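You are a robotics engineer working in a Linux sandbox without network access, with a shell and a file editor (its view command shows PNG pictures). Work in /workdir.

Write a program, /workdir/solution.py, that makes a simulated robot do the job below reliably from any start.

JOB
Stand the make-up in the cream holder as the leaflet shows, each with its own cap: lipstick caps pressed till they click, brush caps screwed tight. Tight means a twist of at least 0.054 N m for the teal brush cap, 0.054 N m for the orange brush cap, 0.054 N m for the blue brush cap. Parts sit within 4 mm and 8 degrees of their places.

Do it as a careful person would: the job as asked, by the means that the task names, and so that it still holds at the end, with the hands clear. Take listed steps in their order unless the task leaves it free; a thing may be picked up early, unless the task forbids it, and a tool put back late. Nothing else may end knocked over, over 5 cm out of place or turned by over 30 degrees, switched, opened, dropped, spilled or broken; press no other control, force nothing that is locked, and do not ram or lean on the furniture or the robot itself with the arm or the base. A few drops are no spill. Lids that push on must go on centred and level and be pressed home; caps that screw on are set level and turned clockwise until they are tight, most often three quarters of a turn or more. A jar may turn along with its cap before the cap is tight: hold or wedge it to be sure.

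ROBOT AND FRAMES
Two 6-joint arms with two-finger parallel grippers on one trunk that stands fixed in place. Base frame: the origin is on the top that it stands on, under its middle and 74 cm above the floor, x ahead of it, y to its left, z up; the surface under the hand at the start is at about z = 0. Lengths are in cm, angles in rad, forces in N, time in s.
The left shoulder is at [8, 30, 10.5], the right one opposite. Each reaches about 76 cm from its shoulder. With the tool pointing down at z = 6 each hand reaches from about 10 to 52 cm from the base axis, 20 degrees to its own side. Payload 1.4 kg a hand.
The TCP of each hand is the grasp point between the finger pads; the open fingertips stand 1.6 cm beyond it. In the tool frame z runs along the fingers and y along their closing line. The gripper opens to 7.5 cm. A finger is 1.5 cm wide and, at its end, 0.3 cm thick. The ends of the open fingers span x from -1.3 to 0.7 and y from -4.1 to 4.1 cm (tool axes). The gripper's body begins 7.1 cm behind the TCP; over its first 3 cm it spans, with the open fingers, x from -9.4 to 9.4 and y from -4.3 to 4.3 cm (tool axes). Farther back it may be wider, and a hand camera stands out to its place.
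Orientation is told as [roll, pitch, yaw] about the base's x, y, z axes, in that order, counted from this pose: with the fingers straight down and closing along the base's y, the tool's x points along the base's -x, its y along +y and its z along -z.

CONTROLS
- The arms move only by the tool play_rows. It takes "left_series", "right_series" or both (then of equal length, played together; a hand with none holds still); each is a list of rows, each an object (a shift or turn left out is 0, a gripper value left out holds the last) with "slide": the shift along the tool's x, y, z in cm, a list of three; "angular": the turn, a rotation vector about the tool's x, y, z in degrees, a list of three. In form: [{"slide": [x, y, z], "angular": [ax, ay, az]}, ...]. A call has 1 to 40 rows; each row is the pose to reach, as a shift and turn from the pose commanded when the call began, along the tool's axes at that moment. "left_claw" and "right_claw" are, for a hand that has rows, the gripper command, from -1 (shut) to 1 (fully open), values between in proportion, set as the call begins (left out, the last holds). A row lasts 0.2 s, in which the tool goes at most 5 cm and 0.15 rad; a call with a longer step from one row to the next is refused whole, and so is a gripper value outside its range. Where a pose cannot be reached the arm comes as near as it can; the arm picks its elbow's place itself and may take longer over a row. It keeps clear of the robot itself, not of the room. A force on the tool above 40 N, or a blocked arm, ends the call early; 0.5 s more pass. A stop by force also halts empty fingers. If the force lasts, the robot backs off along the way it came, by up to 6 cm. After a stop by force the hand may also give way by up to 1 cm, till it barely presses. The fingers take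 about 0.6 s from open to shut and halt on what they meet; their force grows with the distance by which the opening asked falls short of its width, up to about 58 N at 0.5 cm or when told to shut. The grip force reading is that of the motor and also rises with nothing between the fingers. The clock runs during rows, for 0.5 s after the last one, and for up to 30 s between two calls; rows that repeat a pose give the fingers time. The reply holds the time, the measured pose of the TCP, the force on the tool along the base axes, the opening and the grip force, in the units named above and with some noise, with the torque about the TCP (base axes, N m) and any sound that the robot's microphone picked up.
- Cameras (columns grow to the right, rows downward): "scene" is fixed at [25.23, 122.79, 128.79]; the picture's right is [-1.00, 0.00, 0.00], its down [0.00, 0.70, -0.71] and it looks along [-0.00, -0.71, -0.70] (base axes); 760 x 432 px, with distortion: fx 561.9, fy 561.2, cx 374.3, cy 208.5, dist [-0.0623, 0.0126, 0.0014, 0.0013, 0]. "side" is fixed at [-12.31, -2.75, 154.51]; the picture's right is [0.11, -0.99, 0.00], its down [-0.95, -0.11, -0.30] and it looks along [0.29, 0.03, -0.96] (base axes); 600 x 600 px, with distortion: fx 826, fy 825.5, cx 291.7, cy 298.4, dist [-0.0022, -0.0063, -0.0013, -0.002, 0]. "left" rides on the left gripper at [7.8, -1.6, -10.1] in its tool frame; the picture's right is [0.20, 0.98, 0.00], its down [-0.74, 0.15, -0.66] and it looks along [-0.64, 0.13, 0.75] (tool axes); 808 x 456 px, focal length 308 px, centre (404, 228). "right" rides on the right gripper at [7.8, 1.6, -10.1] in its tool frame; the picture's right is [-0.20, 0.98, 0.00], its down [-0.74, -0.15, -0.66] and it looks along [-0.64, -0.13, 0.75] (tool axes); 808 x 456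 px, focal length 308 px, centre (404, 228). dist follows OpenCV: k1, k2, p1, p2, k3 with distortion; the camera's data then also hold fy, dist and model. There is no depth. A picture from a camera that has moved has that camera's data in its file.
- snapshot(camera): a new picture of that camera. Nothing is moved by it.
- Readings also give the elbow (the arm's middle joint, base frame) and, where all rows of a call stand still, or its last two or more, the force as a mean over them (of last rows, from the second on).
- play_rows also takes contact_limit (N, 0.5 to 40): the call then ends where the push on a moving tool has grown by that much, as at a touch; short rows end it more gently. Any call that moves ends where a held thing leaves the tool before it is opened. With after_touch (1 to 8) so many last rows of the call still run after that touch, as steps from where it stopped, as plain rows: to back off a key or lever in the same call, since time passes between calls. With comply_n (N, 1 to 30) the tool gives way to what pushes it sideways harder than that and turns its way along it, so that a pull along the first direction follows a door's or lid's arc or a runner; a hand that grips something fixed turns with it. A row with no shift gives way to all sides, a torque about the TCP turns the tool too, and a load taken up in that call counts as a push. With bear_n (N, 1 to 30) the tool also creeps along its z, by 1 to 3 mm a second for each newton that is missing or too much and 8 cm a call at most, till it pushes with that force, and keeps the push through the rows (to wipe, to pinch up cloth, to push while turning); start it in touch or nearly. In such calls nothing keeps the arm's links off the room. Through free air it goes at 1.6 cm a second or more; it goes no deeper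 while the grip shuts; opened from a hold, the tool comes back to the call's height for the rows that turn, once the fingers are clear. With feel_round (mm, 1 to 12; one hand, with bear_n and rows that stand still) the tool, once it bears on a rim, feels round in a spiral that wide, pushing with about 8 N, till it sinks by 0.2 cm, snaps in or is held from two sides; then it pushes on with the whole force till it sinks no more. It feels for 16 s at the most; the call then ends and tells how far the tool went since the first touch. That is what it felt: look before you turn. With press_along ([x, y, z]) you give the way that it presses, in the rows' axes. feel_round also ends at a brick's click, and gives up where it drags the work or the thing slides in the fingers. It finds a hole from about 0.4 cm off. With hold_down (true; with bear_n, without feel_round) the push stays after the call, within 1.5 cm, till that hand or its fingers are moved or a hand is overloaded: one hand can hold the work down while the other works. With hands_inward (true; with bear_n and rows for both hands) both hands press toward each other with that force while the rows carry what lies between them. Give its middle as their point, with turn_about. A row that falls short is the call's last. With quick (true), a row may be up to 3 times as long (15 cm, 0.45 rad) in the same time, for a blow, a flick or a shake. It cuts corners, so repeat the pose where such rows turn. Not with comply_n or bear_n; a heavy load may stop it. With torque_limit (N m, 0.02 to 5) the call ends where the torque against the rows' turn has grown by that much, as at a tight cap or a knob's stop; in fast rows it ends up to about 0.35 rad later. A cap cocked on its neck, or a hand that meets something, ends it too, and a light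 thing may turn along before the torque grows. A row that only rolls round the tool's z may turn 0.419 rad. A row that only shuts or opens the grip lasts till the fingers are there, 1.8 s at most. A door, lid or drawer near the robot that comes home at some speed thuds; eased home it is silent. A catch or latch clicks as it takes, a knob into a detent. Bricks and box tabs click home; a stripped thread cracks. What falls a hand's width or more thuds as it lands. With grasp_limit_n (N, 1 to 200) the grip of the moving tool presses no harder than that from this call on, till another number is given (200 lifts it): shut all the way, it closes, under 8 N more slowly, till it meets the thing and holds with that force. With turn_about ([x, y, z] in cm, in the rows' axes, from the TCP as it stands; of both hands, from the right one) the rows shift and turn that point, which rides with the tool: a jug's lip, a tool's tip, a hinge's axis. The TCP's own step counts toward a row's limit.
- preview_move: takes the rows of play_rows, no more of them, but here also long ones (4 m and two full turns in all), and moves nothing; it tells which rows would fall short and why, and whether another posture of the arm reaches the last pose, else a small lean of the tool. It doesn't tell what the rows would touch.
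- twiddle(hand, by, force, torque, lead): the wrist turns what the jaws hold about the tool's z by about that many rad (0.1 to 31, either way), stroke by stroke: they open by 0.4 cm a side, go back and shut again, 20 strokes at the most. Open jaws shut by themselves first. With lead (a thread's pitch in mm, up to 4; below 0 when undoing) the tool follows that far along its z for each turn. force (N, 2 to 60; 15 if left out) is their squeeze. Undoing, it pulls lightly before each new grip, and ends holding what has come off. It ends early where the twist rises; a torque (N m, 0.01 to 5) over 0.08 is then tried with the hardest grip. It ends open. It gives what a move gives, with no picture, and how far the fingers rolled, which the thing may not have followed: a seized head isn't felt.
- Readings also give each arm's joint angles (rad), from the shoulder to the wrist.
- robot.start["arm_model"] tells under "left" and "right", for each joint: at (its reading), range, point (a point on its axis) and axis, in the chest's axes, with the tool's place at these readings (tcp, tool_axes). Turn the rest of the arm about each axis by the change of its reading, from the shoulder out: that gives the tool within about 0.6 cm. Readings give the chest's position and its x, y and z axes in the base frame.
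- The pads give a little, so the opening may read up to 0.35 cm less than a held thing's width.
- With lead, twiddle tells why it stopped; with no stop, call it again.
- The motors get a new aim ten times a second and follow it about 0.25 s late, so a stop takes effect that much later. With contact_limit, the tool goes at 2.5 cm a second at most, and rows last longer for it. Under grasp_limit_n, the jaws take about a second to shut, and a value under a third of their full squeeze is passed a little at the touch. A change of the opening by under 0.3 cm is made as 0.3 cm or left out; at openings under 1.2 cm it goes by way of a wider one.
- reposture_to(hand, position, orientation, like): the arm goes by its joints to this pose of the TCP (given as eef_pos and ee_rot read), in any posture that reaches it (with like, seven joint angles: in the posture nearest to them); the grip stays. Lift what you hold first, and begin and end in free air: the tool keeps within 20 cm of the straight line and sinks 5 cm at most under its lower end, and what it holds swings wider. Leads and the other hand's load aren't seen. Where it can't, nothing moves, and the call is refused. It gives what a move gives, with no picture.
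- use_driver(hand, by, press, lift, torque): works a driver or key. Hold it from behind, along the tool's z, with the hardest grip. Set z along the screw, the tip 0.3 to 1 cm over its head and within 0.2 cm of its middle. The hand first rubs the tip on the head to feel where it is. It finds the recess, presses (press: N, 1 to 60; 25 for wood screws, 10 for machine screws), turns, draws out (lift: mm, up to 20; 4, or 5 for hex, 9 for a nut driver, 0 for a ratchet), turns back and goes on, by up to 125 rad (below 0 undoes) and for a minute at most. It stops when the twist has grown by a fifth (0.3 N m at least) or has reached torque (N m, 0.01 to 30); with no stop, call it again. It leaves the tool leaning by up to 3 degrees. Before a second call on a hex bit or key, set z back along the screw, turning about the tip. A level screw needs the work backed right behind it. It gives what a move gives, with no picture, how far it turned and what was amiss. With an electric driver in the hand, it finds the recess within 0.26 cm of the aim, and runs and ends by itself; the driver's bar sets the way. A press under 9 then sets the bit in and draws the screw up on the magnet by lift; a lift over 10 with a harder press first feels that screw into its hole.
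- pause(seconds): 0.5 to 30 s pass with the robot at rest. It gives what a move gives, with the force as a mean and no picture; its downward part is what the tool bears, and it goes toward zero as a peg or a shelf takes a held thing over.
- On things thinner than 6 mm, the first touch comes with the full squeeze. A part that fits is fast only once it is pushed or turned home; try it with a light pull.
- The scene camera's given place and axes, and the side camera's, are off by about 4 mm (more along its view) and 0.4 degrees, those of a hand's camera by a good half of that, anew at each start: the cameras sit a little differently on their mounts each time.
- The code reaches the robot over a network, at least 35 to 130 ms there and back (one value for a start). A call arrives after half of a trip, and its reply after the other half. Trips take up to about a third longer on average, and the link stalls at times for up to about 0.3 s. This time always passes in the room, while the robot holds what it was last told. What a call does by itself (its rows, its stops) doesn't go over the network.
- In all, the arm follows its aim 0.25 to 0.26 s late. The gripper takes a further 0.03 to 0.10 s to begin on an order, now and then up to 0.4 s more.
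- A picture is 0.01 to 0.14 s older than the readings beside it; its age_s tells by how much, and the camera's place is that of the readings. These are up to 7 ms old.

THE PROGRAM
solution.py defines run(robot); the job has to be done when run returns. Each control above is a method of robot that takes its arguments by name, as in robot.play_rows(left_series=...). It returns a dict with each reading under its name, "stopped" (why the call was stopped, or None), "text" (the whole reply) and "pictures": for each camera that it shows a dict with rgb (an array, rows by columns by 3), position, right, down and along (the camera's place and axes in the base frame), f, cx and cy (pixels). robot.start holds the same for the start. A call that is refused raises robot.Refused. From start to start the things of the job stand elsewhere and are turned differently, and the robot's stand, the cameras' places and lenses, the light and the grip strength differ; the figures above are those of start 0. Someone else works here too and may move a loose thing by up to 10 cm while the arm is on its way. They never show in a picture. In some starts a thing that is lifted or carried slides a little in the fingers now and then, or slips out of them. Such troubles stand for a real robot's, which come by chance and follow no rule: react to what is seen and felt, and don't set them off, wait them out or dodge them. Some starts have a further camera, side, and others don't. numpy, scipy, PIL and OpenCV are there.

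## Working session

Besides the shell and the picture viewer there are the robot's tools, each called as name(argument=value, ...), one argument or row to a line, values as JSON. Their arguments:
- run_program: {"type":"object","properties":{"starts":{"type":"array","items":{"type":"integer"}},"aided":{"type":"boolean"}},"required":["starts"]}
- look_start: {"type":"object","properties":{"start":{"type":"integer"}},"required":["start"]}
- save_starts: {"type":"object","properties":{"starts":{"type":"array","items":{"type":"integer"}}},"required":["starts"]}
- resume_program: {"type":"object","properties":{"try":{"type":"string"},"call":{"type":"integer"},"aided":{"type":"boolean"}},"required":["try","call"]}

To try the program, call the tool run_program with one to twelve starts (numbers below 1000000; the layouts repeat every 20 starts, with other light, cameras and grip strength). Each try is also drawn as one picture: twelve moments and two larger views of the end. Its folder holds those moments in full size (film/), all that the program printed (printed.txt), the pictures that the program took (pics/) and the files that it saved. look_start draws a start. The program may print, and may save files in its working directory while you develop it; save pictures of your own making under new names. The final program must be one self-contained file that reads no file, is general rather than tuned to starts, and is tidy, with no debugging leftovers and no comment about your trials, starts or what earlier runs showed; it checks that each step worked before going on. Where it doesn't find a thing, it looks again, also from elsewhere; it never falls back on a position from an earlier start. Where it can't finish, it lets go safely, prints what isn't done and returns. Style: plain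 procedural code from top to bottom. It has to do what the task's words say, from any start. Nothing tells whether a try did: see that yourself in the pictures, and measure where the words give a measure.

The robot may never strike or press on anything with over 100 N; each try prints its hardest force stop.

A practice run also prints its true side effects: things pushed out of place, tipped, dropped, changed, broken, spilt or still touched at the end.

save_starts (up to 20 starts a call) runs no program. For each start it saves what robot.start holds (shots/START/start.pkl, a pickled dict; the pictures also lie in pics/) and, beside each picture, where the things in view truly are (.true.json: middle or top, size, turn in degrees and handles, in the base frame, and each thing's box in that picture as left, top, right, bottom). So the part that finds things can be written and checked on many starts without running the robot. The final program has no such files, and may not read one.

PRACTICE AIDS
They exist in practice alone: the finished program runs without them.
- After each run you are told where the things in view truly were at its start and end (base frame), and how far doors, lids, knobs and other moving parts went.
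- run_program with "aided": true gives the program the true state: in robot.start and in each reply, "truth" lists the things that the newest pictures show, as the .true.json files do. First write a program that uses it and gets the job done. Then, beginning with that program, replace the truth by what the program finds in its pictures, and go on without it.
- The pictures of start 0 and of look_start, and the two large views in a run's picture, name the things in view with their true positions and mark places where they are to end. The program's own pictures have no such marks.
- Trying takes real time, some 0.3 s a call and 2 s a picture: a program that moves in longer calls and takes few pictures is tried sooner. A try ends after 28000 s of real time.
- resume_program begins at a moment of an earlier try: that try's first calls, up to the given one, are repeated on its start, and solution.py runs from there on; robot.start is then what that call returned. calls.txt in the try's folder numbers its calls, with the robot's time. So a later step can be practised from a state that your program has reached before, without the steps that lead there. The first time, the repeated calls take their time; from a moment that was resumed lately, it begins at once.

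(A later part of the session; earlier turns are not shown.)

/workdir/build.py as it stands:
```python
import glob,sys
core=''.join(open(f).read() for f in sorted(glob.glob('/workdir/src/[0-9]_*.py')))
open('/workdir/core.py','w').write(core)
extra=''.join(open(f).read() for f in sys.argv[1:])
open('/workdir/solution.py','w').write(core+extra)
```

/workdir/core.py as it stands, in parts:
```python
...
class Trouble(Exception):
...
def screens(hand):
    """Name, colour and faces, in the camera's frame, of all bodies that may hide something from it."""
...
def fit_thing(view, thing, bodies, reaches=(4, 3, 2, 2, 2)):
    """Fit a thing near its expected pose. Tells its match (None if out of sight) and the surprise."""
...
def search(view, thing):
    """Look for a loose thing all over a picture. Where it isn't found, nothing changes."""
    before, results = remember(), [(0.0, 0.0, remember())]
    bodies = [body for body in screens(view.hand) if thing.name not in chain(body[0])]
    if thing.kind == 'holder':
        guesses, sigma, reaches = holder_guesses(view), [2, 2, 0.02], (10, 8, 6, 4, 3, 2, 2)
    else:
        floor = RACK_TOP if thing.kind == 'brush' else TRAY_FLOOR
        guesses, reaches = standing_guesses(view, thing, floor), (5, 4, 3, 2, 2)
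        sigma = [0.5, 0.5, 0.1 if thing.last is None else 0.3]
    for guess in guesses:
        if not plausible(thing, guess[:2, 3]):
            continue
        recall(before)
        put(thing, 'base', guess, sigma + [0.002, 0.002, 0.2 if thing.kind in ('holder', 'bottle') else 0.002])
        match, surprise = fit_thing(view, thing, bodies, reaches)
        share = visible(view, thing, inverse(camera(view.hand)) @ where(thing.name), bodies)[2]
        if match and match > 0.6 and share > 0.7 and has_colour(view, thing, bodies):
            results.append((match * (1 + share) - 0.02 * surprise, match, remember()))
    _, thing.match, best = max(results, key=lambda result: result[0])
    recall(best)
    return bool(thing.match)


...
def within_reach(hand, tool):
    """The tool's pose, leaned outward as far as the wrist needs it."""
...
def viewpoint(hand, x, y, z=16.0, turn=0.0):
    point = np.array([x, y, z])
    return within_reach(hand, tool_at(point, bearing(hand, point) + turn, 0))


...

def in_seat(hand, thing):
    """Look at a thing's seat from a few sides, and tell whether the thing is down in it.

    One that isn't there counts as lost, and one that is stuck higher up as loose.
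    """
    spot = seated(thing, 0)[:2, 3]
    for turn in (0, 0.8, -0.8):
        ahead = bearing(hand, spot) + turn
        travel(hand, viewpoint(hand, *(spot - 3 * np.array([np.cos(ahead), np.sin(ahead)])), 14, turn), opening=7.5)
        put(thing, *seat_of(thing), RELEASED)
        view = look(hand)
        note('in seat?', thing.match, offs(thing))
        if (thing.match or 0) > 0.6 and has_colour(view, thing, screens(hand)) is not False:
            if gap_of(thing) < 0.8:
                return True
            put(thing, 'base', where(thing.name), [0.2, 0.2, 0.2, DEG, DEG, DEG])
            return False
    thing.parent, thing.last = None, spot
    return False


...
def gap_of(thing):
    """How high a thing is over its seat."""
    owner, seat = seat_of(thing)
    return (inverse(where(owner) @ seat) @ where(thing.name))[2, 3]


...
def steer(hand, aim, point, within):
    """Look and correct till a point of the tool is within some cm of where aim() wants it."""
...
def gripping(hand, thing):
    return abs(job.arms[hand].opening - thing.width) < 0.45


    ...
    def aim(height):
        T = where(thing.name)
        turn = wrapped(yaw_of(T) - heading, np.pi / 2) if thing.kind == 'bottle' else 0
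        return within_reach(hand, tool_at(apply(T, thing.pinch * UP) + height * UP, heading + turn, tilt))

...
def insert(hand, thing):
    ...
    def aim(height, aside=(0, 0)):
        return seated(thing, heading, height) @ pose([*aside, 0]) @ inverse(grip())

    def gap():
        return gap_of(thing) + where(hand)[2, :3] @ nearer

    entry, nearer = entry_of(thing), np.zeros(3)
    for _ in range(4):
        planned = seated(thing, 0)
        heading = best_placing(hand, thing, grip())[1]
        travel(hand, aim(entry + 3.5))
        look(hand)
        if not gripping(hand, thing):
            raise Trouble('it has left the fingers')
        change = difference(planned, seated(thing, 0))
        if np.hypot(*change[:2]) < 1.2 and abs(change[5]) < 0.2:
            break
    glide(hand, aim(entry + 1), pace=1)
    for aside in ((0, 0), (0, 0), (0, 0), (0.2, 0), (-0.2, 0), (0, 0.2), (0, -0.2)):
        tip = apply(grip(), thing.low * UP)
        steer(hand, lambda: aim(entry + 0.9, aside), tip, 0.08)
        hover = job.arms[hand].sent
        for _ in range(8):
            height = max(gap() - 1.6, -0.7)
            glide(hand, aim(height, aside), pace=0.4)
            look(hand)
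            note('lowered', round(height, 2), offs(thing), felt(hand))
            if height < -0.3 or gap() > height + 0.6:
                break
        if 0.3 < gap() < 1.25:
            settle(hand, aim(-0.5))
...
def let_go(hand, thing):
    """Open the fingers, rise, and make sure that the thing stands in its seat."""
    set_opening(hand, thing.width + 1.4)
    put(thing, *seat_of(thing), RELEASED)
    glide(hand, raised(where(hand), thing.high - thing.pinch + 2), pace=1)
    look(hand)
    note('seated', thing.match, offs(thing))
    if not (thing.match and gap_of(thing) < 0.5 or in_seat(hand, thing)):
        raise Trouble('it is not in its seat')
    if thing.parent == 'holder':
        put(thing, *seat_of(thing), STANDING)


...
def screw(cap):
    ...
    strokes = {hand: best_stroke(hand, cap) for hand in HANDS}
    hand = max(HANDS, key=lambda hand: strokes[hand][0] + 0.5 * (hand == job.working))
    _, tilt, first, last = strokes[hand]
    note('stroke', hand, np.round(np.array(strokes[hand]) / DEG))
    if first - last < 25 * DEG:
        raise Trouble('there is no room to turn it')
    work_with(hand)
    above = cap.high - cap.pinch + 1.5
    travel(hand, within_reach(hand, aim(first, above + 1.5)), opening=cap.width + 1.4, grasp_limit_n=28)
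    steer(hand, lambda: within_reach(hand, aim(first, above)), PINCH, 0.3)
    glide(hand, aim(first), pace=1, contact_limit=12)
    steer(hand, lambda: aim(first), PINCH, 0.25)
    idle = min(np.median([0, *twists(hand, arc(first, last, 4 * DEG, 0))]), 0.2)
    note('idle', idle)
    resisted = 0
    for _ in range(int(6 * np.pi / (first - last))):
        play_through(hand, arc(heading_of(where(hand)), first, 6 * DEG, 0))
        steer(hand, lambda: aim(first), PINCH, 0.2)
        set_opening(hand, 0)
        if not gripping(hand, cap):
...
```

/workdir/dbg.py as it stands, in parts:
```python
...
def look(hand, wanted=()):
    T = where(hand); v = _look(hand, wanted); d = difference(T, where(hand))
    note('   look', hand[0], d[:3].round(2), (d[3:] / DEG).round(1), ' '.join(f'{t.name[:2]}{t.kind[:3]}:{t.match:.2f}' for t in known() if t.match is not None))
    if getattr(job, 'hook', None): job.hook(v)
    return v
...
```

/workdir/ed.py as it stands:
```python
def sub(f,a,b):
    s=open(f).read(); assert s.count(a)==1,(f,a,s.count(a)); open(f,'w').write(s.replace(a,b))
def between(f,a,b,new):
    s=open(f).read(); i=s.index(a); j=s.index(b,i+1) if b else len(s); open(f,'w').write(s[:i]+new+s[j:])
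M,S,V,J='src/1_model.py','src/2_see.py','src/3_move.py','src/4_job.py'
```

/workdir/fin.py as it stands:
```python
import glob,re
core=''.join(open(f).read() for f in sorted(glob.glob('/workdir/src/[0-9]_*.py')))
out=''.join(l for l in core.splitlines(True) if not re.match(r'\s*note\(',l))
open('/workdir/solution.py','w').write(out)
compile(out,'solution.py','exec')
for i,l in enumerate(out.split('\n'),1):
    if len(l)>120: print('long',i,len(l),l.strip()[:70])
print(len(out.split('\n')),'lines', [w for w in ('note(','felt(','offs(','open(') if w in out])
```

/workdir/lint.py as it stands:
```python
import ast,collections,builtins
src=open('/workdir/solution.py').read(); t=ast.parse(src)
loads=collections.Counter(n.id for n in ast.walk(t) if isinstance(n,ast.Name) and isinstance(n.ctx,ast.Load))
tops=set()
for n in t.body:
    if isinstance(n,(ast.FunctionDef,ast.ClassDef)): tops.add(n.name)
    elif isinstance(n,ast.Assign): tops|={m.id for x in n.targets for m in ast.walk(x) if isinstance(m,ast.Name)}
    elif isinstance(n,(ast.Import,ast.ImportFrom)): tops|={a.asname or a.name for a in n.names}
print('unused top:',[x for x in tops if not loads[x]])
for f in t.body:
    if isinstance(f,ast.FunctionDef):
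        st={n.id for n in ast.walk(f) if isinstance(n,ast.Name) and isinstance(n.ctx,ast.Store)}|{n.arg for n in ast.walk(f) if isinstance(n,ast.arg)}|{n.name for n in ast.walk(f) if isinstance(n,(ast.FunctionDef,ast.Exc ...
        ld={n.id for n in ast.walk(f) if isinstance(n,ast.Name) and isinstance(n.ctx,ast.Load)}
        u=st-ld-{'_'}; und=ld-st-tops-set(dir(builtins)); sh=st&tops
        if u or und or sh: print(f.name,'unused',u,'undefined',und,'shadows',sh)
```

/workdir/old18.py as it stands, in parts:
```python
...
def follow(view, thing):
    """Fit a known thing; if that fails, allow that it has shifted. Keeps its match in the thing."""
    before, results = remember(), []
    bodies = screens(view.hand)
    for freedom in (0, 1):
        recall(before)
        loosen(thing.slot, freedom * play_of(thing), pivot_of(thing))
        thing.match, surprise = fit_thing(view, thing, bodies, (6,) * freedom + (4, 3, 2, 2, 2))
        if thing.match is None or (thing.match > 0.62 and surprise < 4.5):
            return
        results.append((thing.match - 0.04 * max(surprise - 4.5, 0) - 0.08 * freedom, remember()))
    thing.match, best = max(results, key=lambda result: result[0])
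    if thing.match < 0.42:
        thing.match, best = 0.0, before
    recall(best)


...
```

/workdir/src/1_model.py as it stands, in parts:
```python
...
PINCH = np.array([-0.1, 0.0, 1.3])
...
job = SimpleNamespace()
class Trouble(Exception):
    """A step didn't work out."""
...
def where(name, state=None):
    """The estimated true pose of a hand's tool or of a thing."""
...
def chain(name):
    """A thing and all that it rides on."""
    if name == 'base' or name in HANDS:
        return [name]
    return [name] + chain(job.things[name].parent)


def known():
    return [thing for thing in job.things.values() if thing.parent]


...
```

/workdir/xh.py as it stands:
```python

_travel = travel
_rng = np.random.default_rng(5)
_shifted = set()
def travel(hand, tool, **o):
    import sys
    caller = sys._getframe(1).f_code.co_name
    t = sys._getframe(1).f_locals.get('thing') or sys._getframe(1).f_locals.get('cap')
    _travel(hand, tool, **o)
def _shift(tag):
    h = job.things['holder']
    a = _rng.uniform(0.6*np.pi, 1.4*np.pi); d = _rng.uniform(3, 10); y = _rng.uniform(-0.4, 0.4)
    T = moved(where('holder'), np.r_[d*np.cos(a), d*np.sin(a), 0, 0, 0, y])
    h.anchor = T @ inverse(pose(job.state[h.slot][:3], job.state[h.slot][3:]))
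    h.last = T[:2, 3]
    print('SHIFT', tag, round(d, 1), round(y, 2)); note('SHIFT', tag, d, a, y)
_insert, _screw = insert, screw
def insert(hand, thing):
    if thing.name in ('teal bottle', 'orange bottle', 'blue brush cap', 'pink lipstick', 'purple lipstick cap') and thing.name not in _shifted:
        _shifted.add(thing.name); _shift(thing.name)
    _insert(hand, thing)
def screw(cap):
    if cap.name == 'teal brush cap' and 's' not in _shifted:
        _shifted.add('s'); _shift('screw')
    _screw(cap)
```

```bash
cd /workdir && for r in 0 7; do echo == $r; grep -n -A7 'SHIFT' runs/022_start$r/notes.txt | cut -c1-210; done
```

```text
== 0
24:[37] SHIFT teal bottle 8.655585528155456 3.9081486092393085 0.012260448833713578
25-[39]    look l [ 0.19  0.22 -0.07] [ 0.4 -0.1  0.1] hohol:0.00 tebot:0.86 tebru:1.00 orbot:0.91 relid:0.94 pilid:0.93 pulid:0.75
26-[41]    look l [ 0.08 -0.04  0.07] [-0.1 -0.2 -0. ] hohol:0.00 tebot:0.90 tebru:1.00 orbot:0.87 relid:0.96 pilid:0.90 pulid:0.81
27-[41] steer [-0.19 -0.06 -0.48] 0.7
28-[43]    look l [-0.03 -0.03  0.01] [-0.  0. -0.] hohol:0.00 tebot:0.91 orbot:0.91 relid:0.96 pilid:0.88 pulid:0.72
29-[43] steer [0.16 0.06 0.24] 0.3
30-[45]    look l [ 0.01 -0.02 -0.01] [-0. -0. -0.] hohol:0.00 tebot:0.91 orbot:0.92 relid:0.95 pilid:0.89 pulid:0.81
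31-[45] steer [0.11 0.08 0.02] 0.2
--
389:[381] SHIFT orange bottle 3.377514916671595 2.6032528050104595 -0.09330489537158543
390-[383]    look l [-0.03  0.14  0.04] [0.1 0.2 0.4] hohol:1.00 tebru:1.00 blbru:1.00 orbot:0.86 orbru:1.00 relid:0.87 pulid:0.96
391-[385]    look l [-0.01  0.04 -0.01] [ 0.1  0.1 -0. ] hohol:1.00 tebru:0.97 blbru:1.00 orbot:0.90 orbru:1.00 relid:0.80 pulid:0.90
392-[387]    look l [ 0.02 -0.01  0.01] [-0.1  0.   0.1] hohol:1.00 tebru:1.00 blbru:1.00 orbot:0.86 orbru:1.00 pulid:0.85
393-[387] steer [ 0.01  0.14 -0.33] 0.2
394-[389]    look l [ 0.04  0.05 -0.01] [-0.   0.   0.1] hohol:1.00 blbru:1.00 orbot:0.89 orbru:0.98 pulid:0.73
395-[389] steer [-0.01 -0.1   0.42] 0.7
396-[391]    look l [-0.05 -0.05 -0.03] [ 0.   0.1 -0.1] hohol:0.99 tebru:1.00 blbru:1.00 orbot:0.87 orbru:0.93 pulid:0.82
--
417:[413] SHIFT blue brush cap 3.316926357317116 2.9115607292224697 -0.3609938314182656
418-[415]    look r [-0.02 -0.21 -0.21] [-0.3  0.4 -0.2] hohol:0.00 tebot:0.96 blbot:0.00 blbru:0.81 orbot:0.00
419-[417]    look r [ 0.    0.05 -0.06] [ 0.  -0.   0.1] hohol:0.87 tebot:0.96 blbot:0.88 blbru:1.00 orbot:0.92
420-[417] steer [3.61 1.35 0.35] 0.5
421-[417] TROUBLE fit_in the goal has moved
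422-[419]    look r [ 0.72 -0.35 -0.32] [-0.1 -0.3 -0.8] tebot:0.89 blbot:0.75 blbru:0.84 orbot:0.47
423-[421]    look r [-0.49  0.26  0.11] [0.2 0.5 0.6] tebot:0.96 blbot:0.92 blbru:0.84 orbot:0.79
424-[421] steer [ 0.48 -0.15 -0.3 ] 1.1
--
663:[695] SHIFT pink lipstick 7.566583781115914 4.39615906633853 -0.21239183866414085
664-[697]    look l [0.   0.36 0.05] [ 0.4  0.3 -0. ] hohol:0.00 tebru:0.93 blbru:0.00 orbot:0.00 orbru:0.00 relip:0.00 relid:0.89 pilip:0.97 pilid:0.93 pulid:0.97
665-[699]    look l [ 0.02 -0.04 -0.08] [-0.1  0.1  0. ] hohol:0.00 tebru:0.93 blbot:0.00 blbru:0.00 orbot:0.00 orbru:0.00 relip:0.00 relid:0.88 pilip:0.98 pilid:0.96 pulid:1.00
666-[699] steer [-0.28  0.07  0.56] 3.3
667-[701]    look l [-0.05 -0.05 -0.01] [-0.   0.  -0.1] hohol:0.00 tebru:0.84 blbot:0.00 blbru:0.00 orbot:0.00 orbru:0.00 relip:0.00 relid:0.85 pilip:0.97 pilid:0.97 pulid:1.00
668-[701] steer [0.04 0.1  0.06] 0.9
669-[702] REPLY play_rows None ['left hand out of reach, approached as far as the arm can: row 3 (row 3: joint 4 at its end (1 is at the shoulder); short by 0.4 cm and 0.017 rad)']
670-[704]    look l [0.07 0.04 0.01] [-0.   0.   0.1] hohol:0.00 tebru:0.82 blbot:0.00 blbru:0.00 orbot:0.00 orbru:0.00 relip:0.00 relid:0.74 pilip:0.92 pilid:0.90 pulid:0.94
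--
933:[950] SHIFT purple lipstick cap 9.819303352814789 2.978098019967771 0.31814208648683906
934-[951] REPLY play_rows None ['stops so far: 1, the hardest at 52 N']
935-[952]    look r [-0.07  0.08 -0.22] [-0.2  0.3  0.1] hohol:0.73 tebot:0.95 blbot:0.98 blbru:1.00 relid:0.87 pilip:0.00 pulip:0.68 pulid:0.92
936-[953] REPLY play_rows None ['stops so far: 1, the hardest at 52 N']
937-[954]    look r [ 0.21 -0.17 -0.24] [-0.2  0.1 -0. ] hohol:0.97 tebot:0.98 blbot:0.92 blbru:0.94 orbot:0.71 orbru:0.89 pilip:0.00 pulip:0.79 pulid:0.97
938-[955] REPLY play_rows None ['stops so far: 1, the hardest at 52 N']
939-[956]    look r [0.   0.01 0.01] [ 0. -0.  0.] hohol:0.97 tebot:0.98 blbot:0.91 blbru:0.94 orbot:0.73 orbru:0.91 pilip:0.00 pulip:0.81 pulid:0.93
940-[956] steer [ 0.01  0.05 -0.03] 0.4
== 7
31:[49] SHIFT teal bottle 8.655585528155456 3.9081486092393085 0.012260448833713578
32-[51]    look l [ 0.15  0.08 -0.06] [0.2 0.1 0.2] hohol:1.00 tebot:0.89 relid:0.77 pilid:0.97 pulid:0.84
33-[53]    look l [-0.01  0.03 -0.01] [0. 0. 0.] hohol:1.00 tebot:0.88 blbru:1.00
34-[55]    look l [-0.   -0.04  0.03] [-0.1 -0.  -0.1] hohol:0.98 tebot:0.86
35-[55] steer [ 0.15  0.04 -0.26] 0.5
36-[57]    look l [0.08 0.04 0.02] [-0.  -0.   0.1] hohol:1.00 tebot:0.81
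37-[57] steer [-0.14  0.04 -0.27] 0.6
38-[59]    look l [-0.13 -0.06 -0.01] [ 0.   0.1 -0.2] hohol:0.99 tebot:0.81
--
83:[107] SHIFT orange bottle 3.377514916671595 2.6032528050104595 -0.09330489537158543
84-[109]    look l [-0.02  0.09 -0.  ] [0.1 0.2 0.1] hohol:0.72 tebot:0.89 blbot:0.91 orbot:0.85 orbru:1.00
85-[111]    look l [0.11 0.05 0.01] [-0.1  0.   0. ] hohol:0.99 tebot:0.97 blbot:0.94 orbot:0.88 relid:0.94 pulid:0.79
86-[113]    look l [-0.06 -0.01 -0.05] [ 0.1  0.1 -0. ] hohol:0.99 tebot:0.93 blbot:0.92 orbot:0.89 pulid:0.79
87-[113] steer [0.16 0.07 0.08] 0.6
88-[115]    look l [0.08 0.02 0.01] [-0.  -0.1  0.1] hohol:0.99 tebot:0.91 blbot:0.86 orbot:0.85 pulid:0.82
89-[115] steer [-0.05 -0.09  0.07] 0.1
90-[117]    look l [-0.09 -0.06  0.01] [-0.   0.  -0.1] hohol:1.00 tebot:0.90 blbot:0.94 orbot:0.86 pulid:0.76
--
124:[154] SHIFT screw 3.316926357317116 2.9115607292224697 -0.3609938314182656
125-[154] stroke right [120.   0. 118.  -2.]
126-[156]    look r [-0.07  0.03 -0.06] [-0.   0.1  0.1] hohol:0.00 tebot:0.00 tebru:0.00 blbot:0.00 orbot:0.00 relip:0.89
127-[156] steer [-0.05  0.03 -1.65] 0.6
128-[158]    look r [ 0.03  0.06 -0.03] [ 0.1 -0.   0. ] hohol:0.00 tebot:0.00 tebru:0.00 blbot:0.00 orbot:0.00 relip:1.00
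129-[158] steer [ 0.04 -0.02 -0.12] 0.3
130-[160]    look r [0. 0. 0.] [0. 0. 0.] hohol:0.00 tebot:0.00 tebru:0.00 blbot:0.00 orbot:0.00
131-[160] steer [-0.04 -0.12 -0.31] 0.4
--
217:[269] SHIFT blue brush cap 7.566583781115914 4.39615906633853 -0.21239183866414085
218-[271]    look r [-0.03  0.01 -0.03] [0.1 0.1 0.2] hohol:0.81 blbot:0.93 blbru:1.00 orbot:0.84 orbru:0.89 relip:0.89 pulip:0.82
219-[273]    look r [-0.   -0.05 -0.09] [-0.2  0.  -0.1] hohol:0.92 blbot:1.00 blbru:1.00 orbot:0.81 orbru:1.00 pulip:0.66
220-[275]    look r [ 0.01  0.03 -0.  ] [ 0.1 -0.1  0. ] hohol:0.89 blbot:0.99 blbru:1.00 orbot:0.88 relip:0.94 pulip:0.89
221-[275] steer [-0.14 -0.03 -0.24] 0.5
222-[277]    look r [-0.05  0.06 -0.01] [ 0.  -0.   0.2] hohol:0.91 blbot:0.99 blbru:1.00 orbot:0.96 relip:0.84 pulip:0.95
223-[277] steer [ 0.17 -0.14  0.43] 0.6
224-[279]    look r [ 0.1  -0.09  0.01] [ 0.  -0.  -0.2] hohol:0.89 blbot:0.99 blbru:1.00 orbot:0.90 relip:0.91 pulip:0.92
--
421:[511] SHIFT pink lipstick 9.819303352814789 2.978098019967771 0.31814208648683906
422-[513]    look l [-0.07  0.07 -0.14] [ 0.3  0.1 -0.1] hohol:0.00 tebru:0.00 blbru:0.00 orbru:0.00 relip:0.00 pilip:0.86 pulid:0.96
423-[515]    look l [0. 0. 0.] [0. 0. 0.] hohol:0.00 tebru:0.00 blbru:0.00 orbot:0.00 orbru:0.00 relip:0.00 pilip:0.83
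424-[515] steer [-0.2   0.01 -0.7 ] 1.3
425-[517]    look l [0. 0. 0.] [0. 0. 0.] hohol:0.00 tebot:0.00 tebru:0.00 blbru:0.00 orbot:0.00 orbru:0.00 relip:0.00 pilip:0.88
426-[517] steer [-0.    0.1  -0.71] 1.8
427-[519]    look l [0. 0. 0.] [0. 0. 0.] hohol:0.00 tebru:0.00 blbru:0.00 orbot:0.00 orbru:0.00 relip:0.00 pilip:0.86
428-[519] steer [ 0.05  0.12 -0.7 ] 1.1
```

```bash
cd /workdir && grep -n -B8 -A22 'left the tool' runs/022_start0/notes.txt | cut -c1-200 | head -60; cat rp.py; ls -la runs/022_start0
```

```text
337-[323] steer [-0.1   0.15 -0.16] 0.5
338-[325]    look l [-0.02  0.03  0.  ] [-0.1 -0.  -0. ] tebot:0.87 blbot:0.97 orbot:0.75
339-[325] steer [ 0.21 -0.11  0.3 ] 0.7
340-[327]    look l [-0.01 -0.03 -0.01] [-0.1 -0.  -0.1] tebot:0.82 blbot:0.98 orbot:0.75
341-[327] steer [-0.08 -0.09  0.09] 0.3
342-[328] grip F[-0.6, 0.4, -0.6] M[0.03, 0.01, -0.01] w2.75 g16.4
343-[329] regrip 0.9702970297029703 [ 0.03 -0.04 -0.1 ]
344-[331]    look l [-0.   -0.02 -0.02] [-0.1 -0.  -0.1] tebot:0.87 blbot:0.96 orbot:0.70
345:[332] REPLY play_rows stopped in row 5 (left hand): the held thing left the tool; the commanded pose is now the measured one ['stopped in row 5 (left hand): the held thing left the tool; the comma
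346:[332] TROUBLE fit_in stopped in row 5 (left hand): the held thing left the tool
347-[336]    look l [-0.04  0.14  0.07] [-0.1 -0.2  0.3] tebot:1.00 blbot:1.00 orbot:0.91
348-[336] grasp blue bottle [0.9 8.5 8. ]
349-[338]    look l [-0.06 -0.05 -0.04] [ 0.1  0.2 -0.2] tebot:0.95 blbot:0.99 orbot:0.82
350-[340]    look l [ 0.04 -0.    0.03] [-0.1 -0.1  0. ] tebot:0.89 blbot:0.97 orbot:0.75
351-[340] steer [-0.05  0.03 -0.34] 0.6
352-[342]    look l [ 0.02 -0.03 -0.03] [-0.1 -0.1 -0.1] tebot:0.85 blbot:0.82 orbot:0.73
353-[342] steer [-0.04  0.1   0.09] 0.2
354-[343] grip F[-0.1, 0.2, 0.5] M[-0.02, 0.0, -0.02] w2.75 g15.8
355-[344] regrip 0.95 [-0.08 -0.03 -0.16]
356-[346]    look l [-0.   -0.01 -0.03] [-0.1 -0.  -0. ] tebot:0.89 blbot:0.96 orbot:0.74
357-[348]    look l [0.22 0.39 0.15] [ 0.3 -0.1  0.7] hohol:0.00 tebru:0.98 blbot:0.80 blbru:0.97 orbru:0.90 relid:0.85 pilid:0.83 pulid:0.89
358-[350]    look l [0.02 0.01 0.03] [ 0.  -0.   0.1] hohol:0.00 tebru:0.97 blbot:0.84 blbru:0.98 orbru:0.96 relid:0.78 pulid:0.85
359-[350] steer [-0.18 -0.04 -0.15] 0.8
360-[352]    look l [-0.13 -0.08  0.06] [ 0.1  0.  -0.1] hohol:1.00 tebru:0.97 blbot:0.91 blbru:0.98 orbru:0.96 relid:0.80 pilid:0.62 pulid:0.85
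361-[352] steer [ 6.22  6.13 -0.18] 0.4
362-[352] TROUBLE fit_in the goal has moved
363-[354]    look l [0.12 0.16 0.05] [-0.1 -0.   0.1] hohol:1.00 blbot:0.90 orbru:1.00 pilid:0.90
364-[356]    look l [0.04 0.01 0.02] [-0.1 -0.   0. ] hohol:0.99 blbot:0.92 pilid:1.00
365-[356] steer [-0.04  0.11 -0.26] 0.7
366-[358]    look l [ 0.06  0.09 -0.07] [0.  0.1 0.1] hohol:1.00 blbot:0.91
367-[358] steer [-0.08 -0.16  0.32] 0.7
368-[360]    look l [-0.08 -0.1   0.06] [-0.1 -0.  -0.2] hohol:0.97 blbot:0.91 pilid:1.00
"""Replay a logged run offline: python rp.py RUN call call ... -> overlays in v/a.png"""
import sys,glob,pickle,importlib.util,cv2,numpy as np
from util import sheet
def logof(run):
    L=pickle.load(open(glob.glob(f'/workdir/runs/{run}*/log.pkl')[0],'rb'));return L
def dec(o):
    o=dict(o)
    if o.get('pictures'): o['pictures']={h:dict(p,rgb=cv2.imdecode(p['rgb'],1) if p['rgb'].ndim<3 else p['rgb']) for h,p in o['pictures'].items()}
    return o
class Done(BaseException): pass
class Replay:
    Refused=ValueError
    def __init__(s,L,last=1e9): s.L=L;s.i=0;s.start=L[0][2];s.last=last
    def __getattr__(s,n):
        def f(**k):
            s.i+=1
            if s.i>=len(s.L) or s.i>s.last: raise Done
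            if s.L[s.i][0]!=n: print('diverged at',s.i,n,s.L[s.i][0]);raise Done
            return dec(s.L[s.i][2])
        return f
def module(path):
    sp=importlib.util.spec_from_file_location('sol',path);m=importlib.util.module_from_spec(sp);sp.loader.exec_module(m);return m
def overlay(m,view,g=1.7,s=2):
    o=cv2.resize(np.clip(view.rgb*g,0,255).astype('uint8'),None,fx=s,fy=s,interpolation=cv2.INTER_CUBIC)
    B=m.screens(view.hand)
    for t in m.known():
        T=m.inverse(m.camera(view.hand))@m.where(t.name);rows,col,sh=m.visible(view,t,T,B)
        if len(rows)<3: continue
        px,n=m.draw(view,T,rows);e,f=m.find_edges(view,px,n,col,2)
        for u,ok in zip(px,f&(abs(((e-px)*n).sum(1))<1)):
            cv2.circle(o,tuple((((u+.5)*s-.5)*8).round().astype(int)),6,(0,255,0) if ok else (255,0,0),-1,cv2.LINE_AA,3)
    return o
if __name__=='__main__':
    run=sys.argv[1];want=[int(a) for a in sys.argv[2:] if a.isdigit()];full='full' in sys.argv
    m=module('solution.py' if 'new' in sys.argv else glob.glob(f'runs/{run}*/solution.py')[0]);R=Replay(logof(run),max(want));ims=[]
    def hook(v):
        if R.i in want:
            o=overlay(m,v,s=1.15) if full else overlay(m,v,s=2)[:620,500:1120].copy()
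            cv2.putText(o,str(R.i),(5,25),0,.8,(255,255,0),2);ims.append(o)
    m.job.hook=hook
    try: m.run(R)
    except Done: pass
    if 'notes' in sys.argv: print('\n'.join(m._notes))
    sheet(ims,2 if full else 3,'v/a.png')
total 181388
drwxr-xr-x  4 agent agent      4096 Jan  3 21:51 .
drwxr-xr-x 61 agent agent      4096 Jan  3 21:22 ..
-rw-r--r--  1 agent agent     21248 Jan  1  1970 calls.txt
drwxr-xr-x  2 agent agent      4096 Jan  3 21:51 film
-rw-r--r--  1 agent agent   1129114 Jan  1  1970 film.png
-rw-r--r--  1 agent agent 184377085 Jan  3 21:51 log.pkl
-rw-r--r--  1 agent agent     81334 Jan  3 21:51 notes.txt
drwxr-xr-x  2 agent agent     36864 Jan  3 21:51 pics
-rw-r--r--  1 agent agent      1149 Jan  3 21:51 printed.txt
-rw-r--r--  1 agent agent     67000 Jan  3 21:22 solution.py
```

```bash
cd /workdir && grep -H 'has been moved\|left the tool' runs/0[01]*/printed.txt runs/02[01]*/printed.txt | cut -c1-170; grep -n 'pulip:0.00\|grasp' runs/022_start0/notes.txt | cut -c1-170 | tail -22
```

```text
runs/011_start4/printed.txt:<run_path>.Trouble: stopped in row 5 (left hand): the held thing left the tool; the commanded pose is now the measured one
runs/012_start4/printed.txt:teal bottle: stopped in row 5 (left hand): the held thing left the tool; the commanded pos
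runs/017_start5/printed.txt:The teal bottle has been moved.
runs/018_start16/printed.txt:The pink lipstick cap has been moved.
runs/020_start23/printed.txt:The pink lipstick has been moved.
runs/021_start215/printed.txt:fit_in teal bottle - stopped in row 4 (left hand): the held thing left the tool
runs/021_start24/printed.txt:The purple lipstick has been moved.
13:[25] grasp teal bottle [  0.4 -13.6   4. ]
332:[317] grasp blue bottle [ 0.8 10.   8. ]
348:[336] grasp blue bottle [0.9 8.5 8. ]
380:[371] grasp orange bottle [ 0.1 -5.4  4. ]
404:[399] grasp blue brush cap [ 0.4 14.6 20. ]
509:[520] grasp orange brush cap [ 0.5 22.1 24. ]
628:[656] grasp red lipstick [  0.  -28.5   4. ]
652:[683] grasp pink lipstick [ 0.1 -2.5  4. ]
692:[726] grasp purple lipstick [  0.4 -16.   20. ]
717:[754] grasp red lipstick cap [ 0.1 18.7 12. ]
751:[791] grasp pink lipstick cap [ 0.2  8.3 12. ]
919:[940] grasp purple lipstick cap [ 0.2 27.9 16. ]
```

```bash
cd /workdir && cat > /tmp/e4.py <<'EOF'
import sys; sys.path.insert(0,'/workdir')
from ed import *
sub(J,'''def in_seat(hand, thing):''','''def holder_shows():
    """Whether the last picture agrees with the place of the holder, or of something that stands in it."""
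    matches = [thing.match for thing in known() if 'holder' in chain(thing.name) and thing.match is not None]
    return max(matches, default=1.0) > 0.6


def check_holder(hand):
    """If the holder wasn't in its place in the last picture, rise and look for it from round about."""
    if holder_shows():
        return
    holder, middle = job.things['holder'], where('holder')[:2, 3]
    for step in ((-3, 0), (-9, 6), (-9, -6), (3, -7), (3, 7), (-13, 0), (-3, 12), (-3, -12), (7, 0)):
        x, y = middle + step
        travel(hand, viewpoint(hand, np.clip(x, 18, job.far - 4), y, 18))
        view = look(hand)
        if (holder.match and holder_shows()) or search(view, holder):
            raise Trouble('the holder was not where it had been')
    raise Trouble('the holder was not found')


def skyline():
    """The height of the tallest thing in the holder."""
    return max(where(thing.name)[2, 3] + thing.high for thing in known() if 'holder' in chain(thing.name))


def in_seat(hand, thing):''')
sub(J,"            if gap_of(thing) < 0.8:","            if abs(gap_of(thing)) < 0.8:")
sub(J,"    if not (thing.match and gap_of(thing) < 0.5 or in_seat(hand, thing)):","    if not ((thing.match and abs(gap_of(thing)) < 0.5) or in_seat(hand, thing)):")
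sub(J,'''        travel(hand, aim(entry + 3.5))
        look(hand)
        if not gripping(hand, thing):
            raise Trouble('it has left the fingers')
''','''        travel(hand, aim(max(entry + 3.5, skyline() + 1.2 - planned[2, 3] - thing.low)))
        look(hand)
        if not gripping(hand, thing):
            raise Trouble('it has left the fingers')
        check_holder(hand)
''')
sub(J,'''tip, 0.08)
''','''tip, 0.08)
        check_holder(hand)
''')
sub(J,'''    travel(hand, within_reach(hand, aim(first, above + 1.5)), opening=cap.width + 1.4, grasp_limit_n=28)
    steer(hand, lambda: within_reach(hand, aim(first, above)), PINCH, 0.3)
''','''    travel(hand, within_reach(hand, aim(first, above + 1.5)), opening=cap.width + 1.4, grasp_limit_n=28)
    steer(hand, lambda: within_reach(hand, aim(first, above)), PINCH, 0.3)
    check_holder(hand)
''')
sub(S,'''    bodies = [body for body in screens(view.hand) if thing.name not in chain(body[0])]
    if thing.kind == 'holder':
        guesses, sigma''','''    needed = 0.4 if thing.kind == 'holder' and thing.done else 0.7
    if thing.kind == 'holder':
        guesses, sigma''')
sub(S,'''        match, surprise = fit_thing(view, thing, bodies, reaches)
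        share =''','''        bodies = screens(view.hand)
        match, surprise = fit_thing(view, thing, bodies, reaches)
        share =''')
sub(S,"match > 0.6 and share > 0.7 and","match > 0.6 and share > needed and")
EOF
python /tmp/e4.py; python build.py xh.py dbg.py
grep -h 'seated' runs/021*/notes.txt runs/020*/notes.txt | sed 's/.*\[ *\([^]]*\)\] lean.*/\1/' | awk '{print $3}' | sort -n | awk '{a[NR]=$1} END{print a[1],a[2],a[3],a[int(NR/2)],a[NR-2],a[NR-1],a[NR],NR}'; rm -f runs/022*/log.pkl; df -h /workdir | tail -1
```

```text
-0.7 -0.68 -0.38 -0.03 0.27 0.27 0.29 192
/dev/vda        252G  2.5G   79G   4% /
```

run_program(
  starts=[0,7],
)

```text
start 0: the program ran to its end; ended at 1154 s after 661 calls; force stops 0; side effects: none; picture: runs/023_start0/film.png
truly, at the start (base frame, cm): cream make-up holder middle [38.4, 1.2, 1.5], turned -27.0 degrees; red lipstick middle [26.3, 18.9, 3.6], turned -95.0 degrees; pink lipstick middle [27.3, 29.7, 3.6], turned -95.0 degrees; purple lipstick middle [26.8, 24.3, 3.6], turned -95.0 degrees; teal nail varnish middle [35.8, 23.5, 2.6], turned -105.0 degrees; orange lip gloss middle [35.3, 18.1, 3.7], turned -93.0 degrees; blue nail varnish middle [36.3, 28.8, 2.6], turned -81.0 degrees; red lipstick cap middle [32.3, -20.3, 2.5], turned 90.0 degrees; pink lipstick cap middle [32.3, -25.7, 2.5], turned 90.0 degrees; purple lipstick cap middle [32.3, -14.9, 2.5], turned 90.0 degrees; teal brush cap middle [41.3, -25.7, 5.7], turned 90.0 degrees; orange brush cap middle [41.3, -14.9, 4.6], turned 90.0 degrees; blue brush cap middle [41.3, -20.3, 5.7], turned 90.0 degrees; grey cap tray middle [36.8, -20.3, 2.5], turned -90.0 degrees; blue make-up tray middle [31.3, 23.9, 0.7], turned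 -95.0 degrees; folded pink t-shirt middle [32.8, -43.1, 3.1], turned -89.0 degrees
truly, at the end (base frame, cm): cream make-up holder middle [38.4, 1.2, 1.5], turned -27.0 degrees; red lipstick middle [32.4, 1.3, 4.4], turned -115.0 degrees; pink lipstick middle [37.2, -1.2, 4.4], turned -166.0 degrees; purple lipstick middle [41.9, -3.8, 4.4], turned -126.0 degrees; teal nail varnish middle [34.9, 6.0, 3.4], turned -119.0 degrees; orange lip gloss middle [39.6, 3.5, 4.5], turned -120.0 degrees; blue nail varnish middle [44.4, 1.0, 3.4], turned -119.0 degrees; red lipstick cap middle [32.4, 1.3, 6.1], turned 120.0 degrees; pink lipstick cap middle [37.2, -1.2, 6.1], turned 123.0 degrees; purple lipstick cap middle [41.9, -3.8, 6.1], turned 94.0 degrees; teal brush cap middle [34.9, 6.0, 5.3], turned -48.0 degrees; orange brush cap middle [39.6, 3.5, 6.4], turned -71.0 degrees; blue brush cap middle [44.4, 1.0, 5.3], turned -69.0 degrees; folded pink t-shirt middle [32.8, -43.1, 3.1], turned -89.0 degrees; folded green t-shirt middle [33.6, -42.6, 1.0], turned -91.0 degrees; purple pyjama t-shirt middle [34.3, 51.1, 3.0], its own corners (two of the hem, then the upper outer ends) [[43.6, 44.9, 0.6], [28.0, 42.4, 0.6], [32.1, 45.3, 1.9], [41.9, 54.2, 0.5]], the middle of its top edge [26.7, 52.9, 0.5], 22% lying open
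The teal bottle has been moved.
Trouble with the teal bottle: the goal has moved.
SHIFT teal bottle 8.7 0.01
The holder has been moved.
SHIFT orange bottle 3.4 -0.09
The holder has been moved.
SHIFT screw 3.3 -0.36
The holder has been moved.
SHIFT blue brush cap 7.6 -0.21
The holder has been moved.
Trouble with the blue brush cap: the holder was not where it had been.
SHIFT pink lipstick 9.8 0.32
The holder has been moved.
SHIFT purple lipstick cap 5.7 -0.01
The holder has been moved.
All done.

start 7: the program ran to its end; ended at 1084 s after 640 calls; force stops 0; side effects: none; picture: runs/023_start7/film.png
truly, at the start (base frame, cm): cream make-up holder middle [30.3, -8.1, 1.5], turned 19.0 degrees; red lipstick middle [24.9, 7.4, 3.6], turned -84.0 degrees; pink lipstick middle [23.9, 18.2, 3.6], turned -84.0 degrees; purple lipstick middle [24.4, 12.8, 3.6], turned -84.0 degrees; teal nail varnish middle [33.4, 13.7, 2.6], turned -94.0 degrees; orange lip gloss middle [33.9, 8.3, 3.7], turned -82.0 degrees; blue nail varnish middle [32.8, 19.1, 2.6], turned -70.0 degrees; red lipstick cap middle [26.8, -29.4, 2.5], turned 95.0 degrees; pink lipstick cap middle [27.3, -34.8, 2.5], turned 95.0 degrees; purple lipstick cap middle [26.3, -24.0, 2.5], turned 95.0 degrees; teal brush cap middle [36.2, -34.0, 5.7], turned 95.0 degrees; orange brush cap middle [35.3, -23.2, 4.6], turned 95.0 degrees; blue brush cap middle [35.7, -28.6, 5.7], turned 95.0 degrees; grey cap tray middle [31.3, -29.0, 2.5], turned -85.0 degrees; white laundry basket middle [29.3, 39.2, 3.0], turned 0.0 degrees; purple pyjama t-shirt middle [29.3, 41.1, 3.0], its own corners (two of the hem, then the upper outer ends) [[38.6, 34.9, 0.6], [23.0, 32.4, 0.6], [27.1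, 35.3, 1.9], [36.9, 44.2, 0.5]], the middle of its top edge [21.7, 42.9, 0.5], 22% lying open
truly, at the end (base frame, cm): cream make-up holder middle [30.2, -8.1, 1.5], turned 19.0 degrees; red lipstick middle [26.1, -12.4, 4.4], turned -99.0 degrees; pink lipstick middle [31.2, -10.7, 4.4], turned -109.0 degrees; purple lipstick middle [36.3, -9.0, 4.4], turned -94.0 degrees; teal nail varnish middle [24.3, -7.4, 3.4], turned -162.0 degrees; orange lip gloss middle [29.4, -5.6, 4.5], turned -163.0 degrees; blue nail varnish middle [34.5, -3.9, 3.4], turned -162.0 degrees; red lipstick cap middle [26.1, -12.4, 6.1], turned 134.0 degrees; pink lipstick cap middle [31.2, -10.7, 6.1], turned 144.0 degrees; purple lipstick cap middle [36.3, -9.0, 6.1], turned 113.0 degrees; teal brush cap middle [24.3, -7.4, 5.3], turned -29.0 degrees; orange brush cap middle [29.4, -5.6, 6.4], turned -54.0 degrees; blue brush cap middle [34.5, -3.9, 5.3], turned -46.0 degrees; purple pyjama t-shirt middle [29.3, 41.1, 3.0], its own corners (two of the hem, then the upper outer ends) [[38.6, 34.9, 0.6], [23.0, 32.4, 0.6], [27.1, 35.3, 1.9], [36.9, 44.2, 0.5]], the middle of its top edge [21.7, 42.9, 0.5], 22% lying open; white laundry basket middle [29.3, 39.2, 3.0], turned 0.0 degrees; folded pink t-shirt middle [27.8, -53.1, 3.1], turned -89.0 degrees
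SHIFT teal bottle 8.7 0.01
The holder has been moved.
SHIFT orange bottle 3.4 -0.09
The holder has been moved.
SHIFT screw 3.3 -0.36
The holder has been moved.
Trouble with the teal brush cap: the holder was not where it had been.
SHIFT blue brush cap 7.6 -0.21
The holder has been moved.
SHIFT pink lipstick 9.8 0.32
The holder has been moved.
SHIFT purple lipstick cap 5.7 -0.01
The holder has been moved.
All done.
```

```bash
cd /workdir && grep -H -B4 -A1 'seated.*-0\.\(7\|68\) *\]' runs/021*/notes.txt runs/020*/notes.txt | cut -c1-230
```

```text
runs/021_start24/notes.txt-[377] lowered 0.85 [-0.1   0.05  0.93] lean 1.2 F[-0.1, 0.6, 0.3] M[-0.01, 0.0, -0.04] w1.79 g20.1
runs/021_start24/notes.txt-[379]    look r [-0.04 -0.01  0.02] [-0.  0.  0.] hohol:0.95 tebot:0.94 tebru:0.78 blbot:0.92 blbru:0.79 orbot:0.51 orbru:0.92 relip:0.97 pilip:0.92 pulip:0.69
runs/021_start24/notes.txt-[379] lowered -0.67 [ 0.12 -0.46  0.07] lean 5.0 F[0.9, 1.8, 5.6] M[-0.01, 0.03, -0.04] w1.79 g19.4
runs/021_start24/notes.txt-[382]    look r [ 0.06 -0.02 -0.02] [ 0.  -0.  -0.1] hohol:0.93 tebot:0.95 tebru:0.82 blbot:0.95 blbru:0.81 orbot:0.73 orbru:0.88 relip:0.97 pilip:0.88 pulip:0.77
runs/021_start24/notes.txt:[382] seated 0.8837209302325582 [-0.02 -0.03 -0.7 ] lean 0.8
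runs/021_start24/notes.txt-[382] stroke right [112.   4. 105. -15.]
--
runs/020_start125/notes.txt-[360] lowered 0.66 [0.08 0.03 0.82] lean 0.4 F[0.7, 1.1, -0.1] M[-0.01, 0.02, 0.04] w1.76 g17.6
runs/020_start125/notes.txt-[362]    look r [-0.01 -0.01  0.04] [ 0.1 -0.  -0. ] hohol:0.92 tebot:0.94 tebru:0.67 blbot:0.91 orbot:0.68 orbru:0.93 relip:0.96 pilip:0.93 pulip:0.72
runs/020_start125/notes.txt-[362] lowered -0.7 [-0.39 -0.18  0.1 ] lean 4.4 F[0.8, 0.7, 6.4] M[0.04, -0.03, -0.02] w1.76 g18.1
runs/020_start125/notes.txt-[365]    look r [ 0.01 -0.01 -0.02] [ 0.  0. -0.] hohol:0.96 tebot:1.00 tebru:0.85 blbot:0.92 orbot:0.73 orbru:0.74 relip:0.95 pilip:0.91 pulip:0.77
runs/020_start125/notes.txt:[365] seated 0.7380952380952381 [-0.03  0.   -0.68] lean 1.0
runs/020_start125/notes.txt-[365] stroke right [120.   0. 115.  -5.]
```

```bash
cd /workdir && cat > /tmp/e5.py <<'EOF'
import sys; sys.path.insert(0,'/workdir')
from ed import *
sub(J,"            if abs(gap_of(thing)) < 0.8:","            if -1.0 < gap_of(thing) < 0.8:")
sub(J,"abs(gap_of(thing)) < 0.5)","-1.0 < gap_of(thing) < 0.5)")
EOF
python /tmp/e5.py; python fin.py; python lint.py; cp solution.py final24.py
```

```text
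1465 lines []
unused top: ['run']
```

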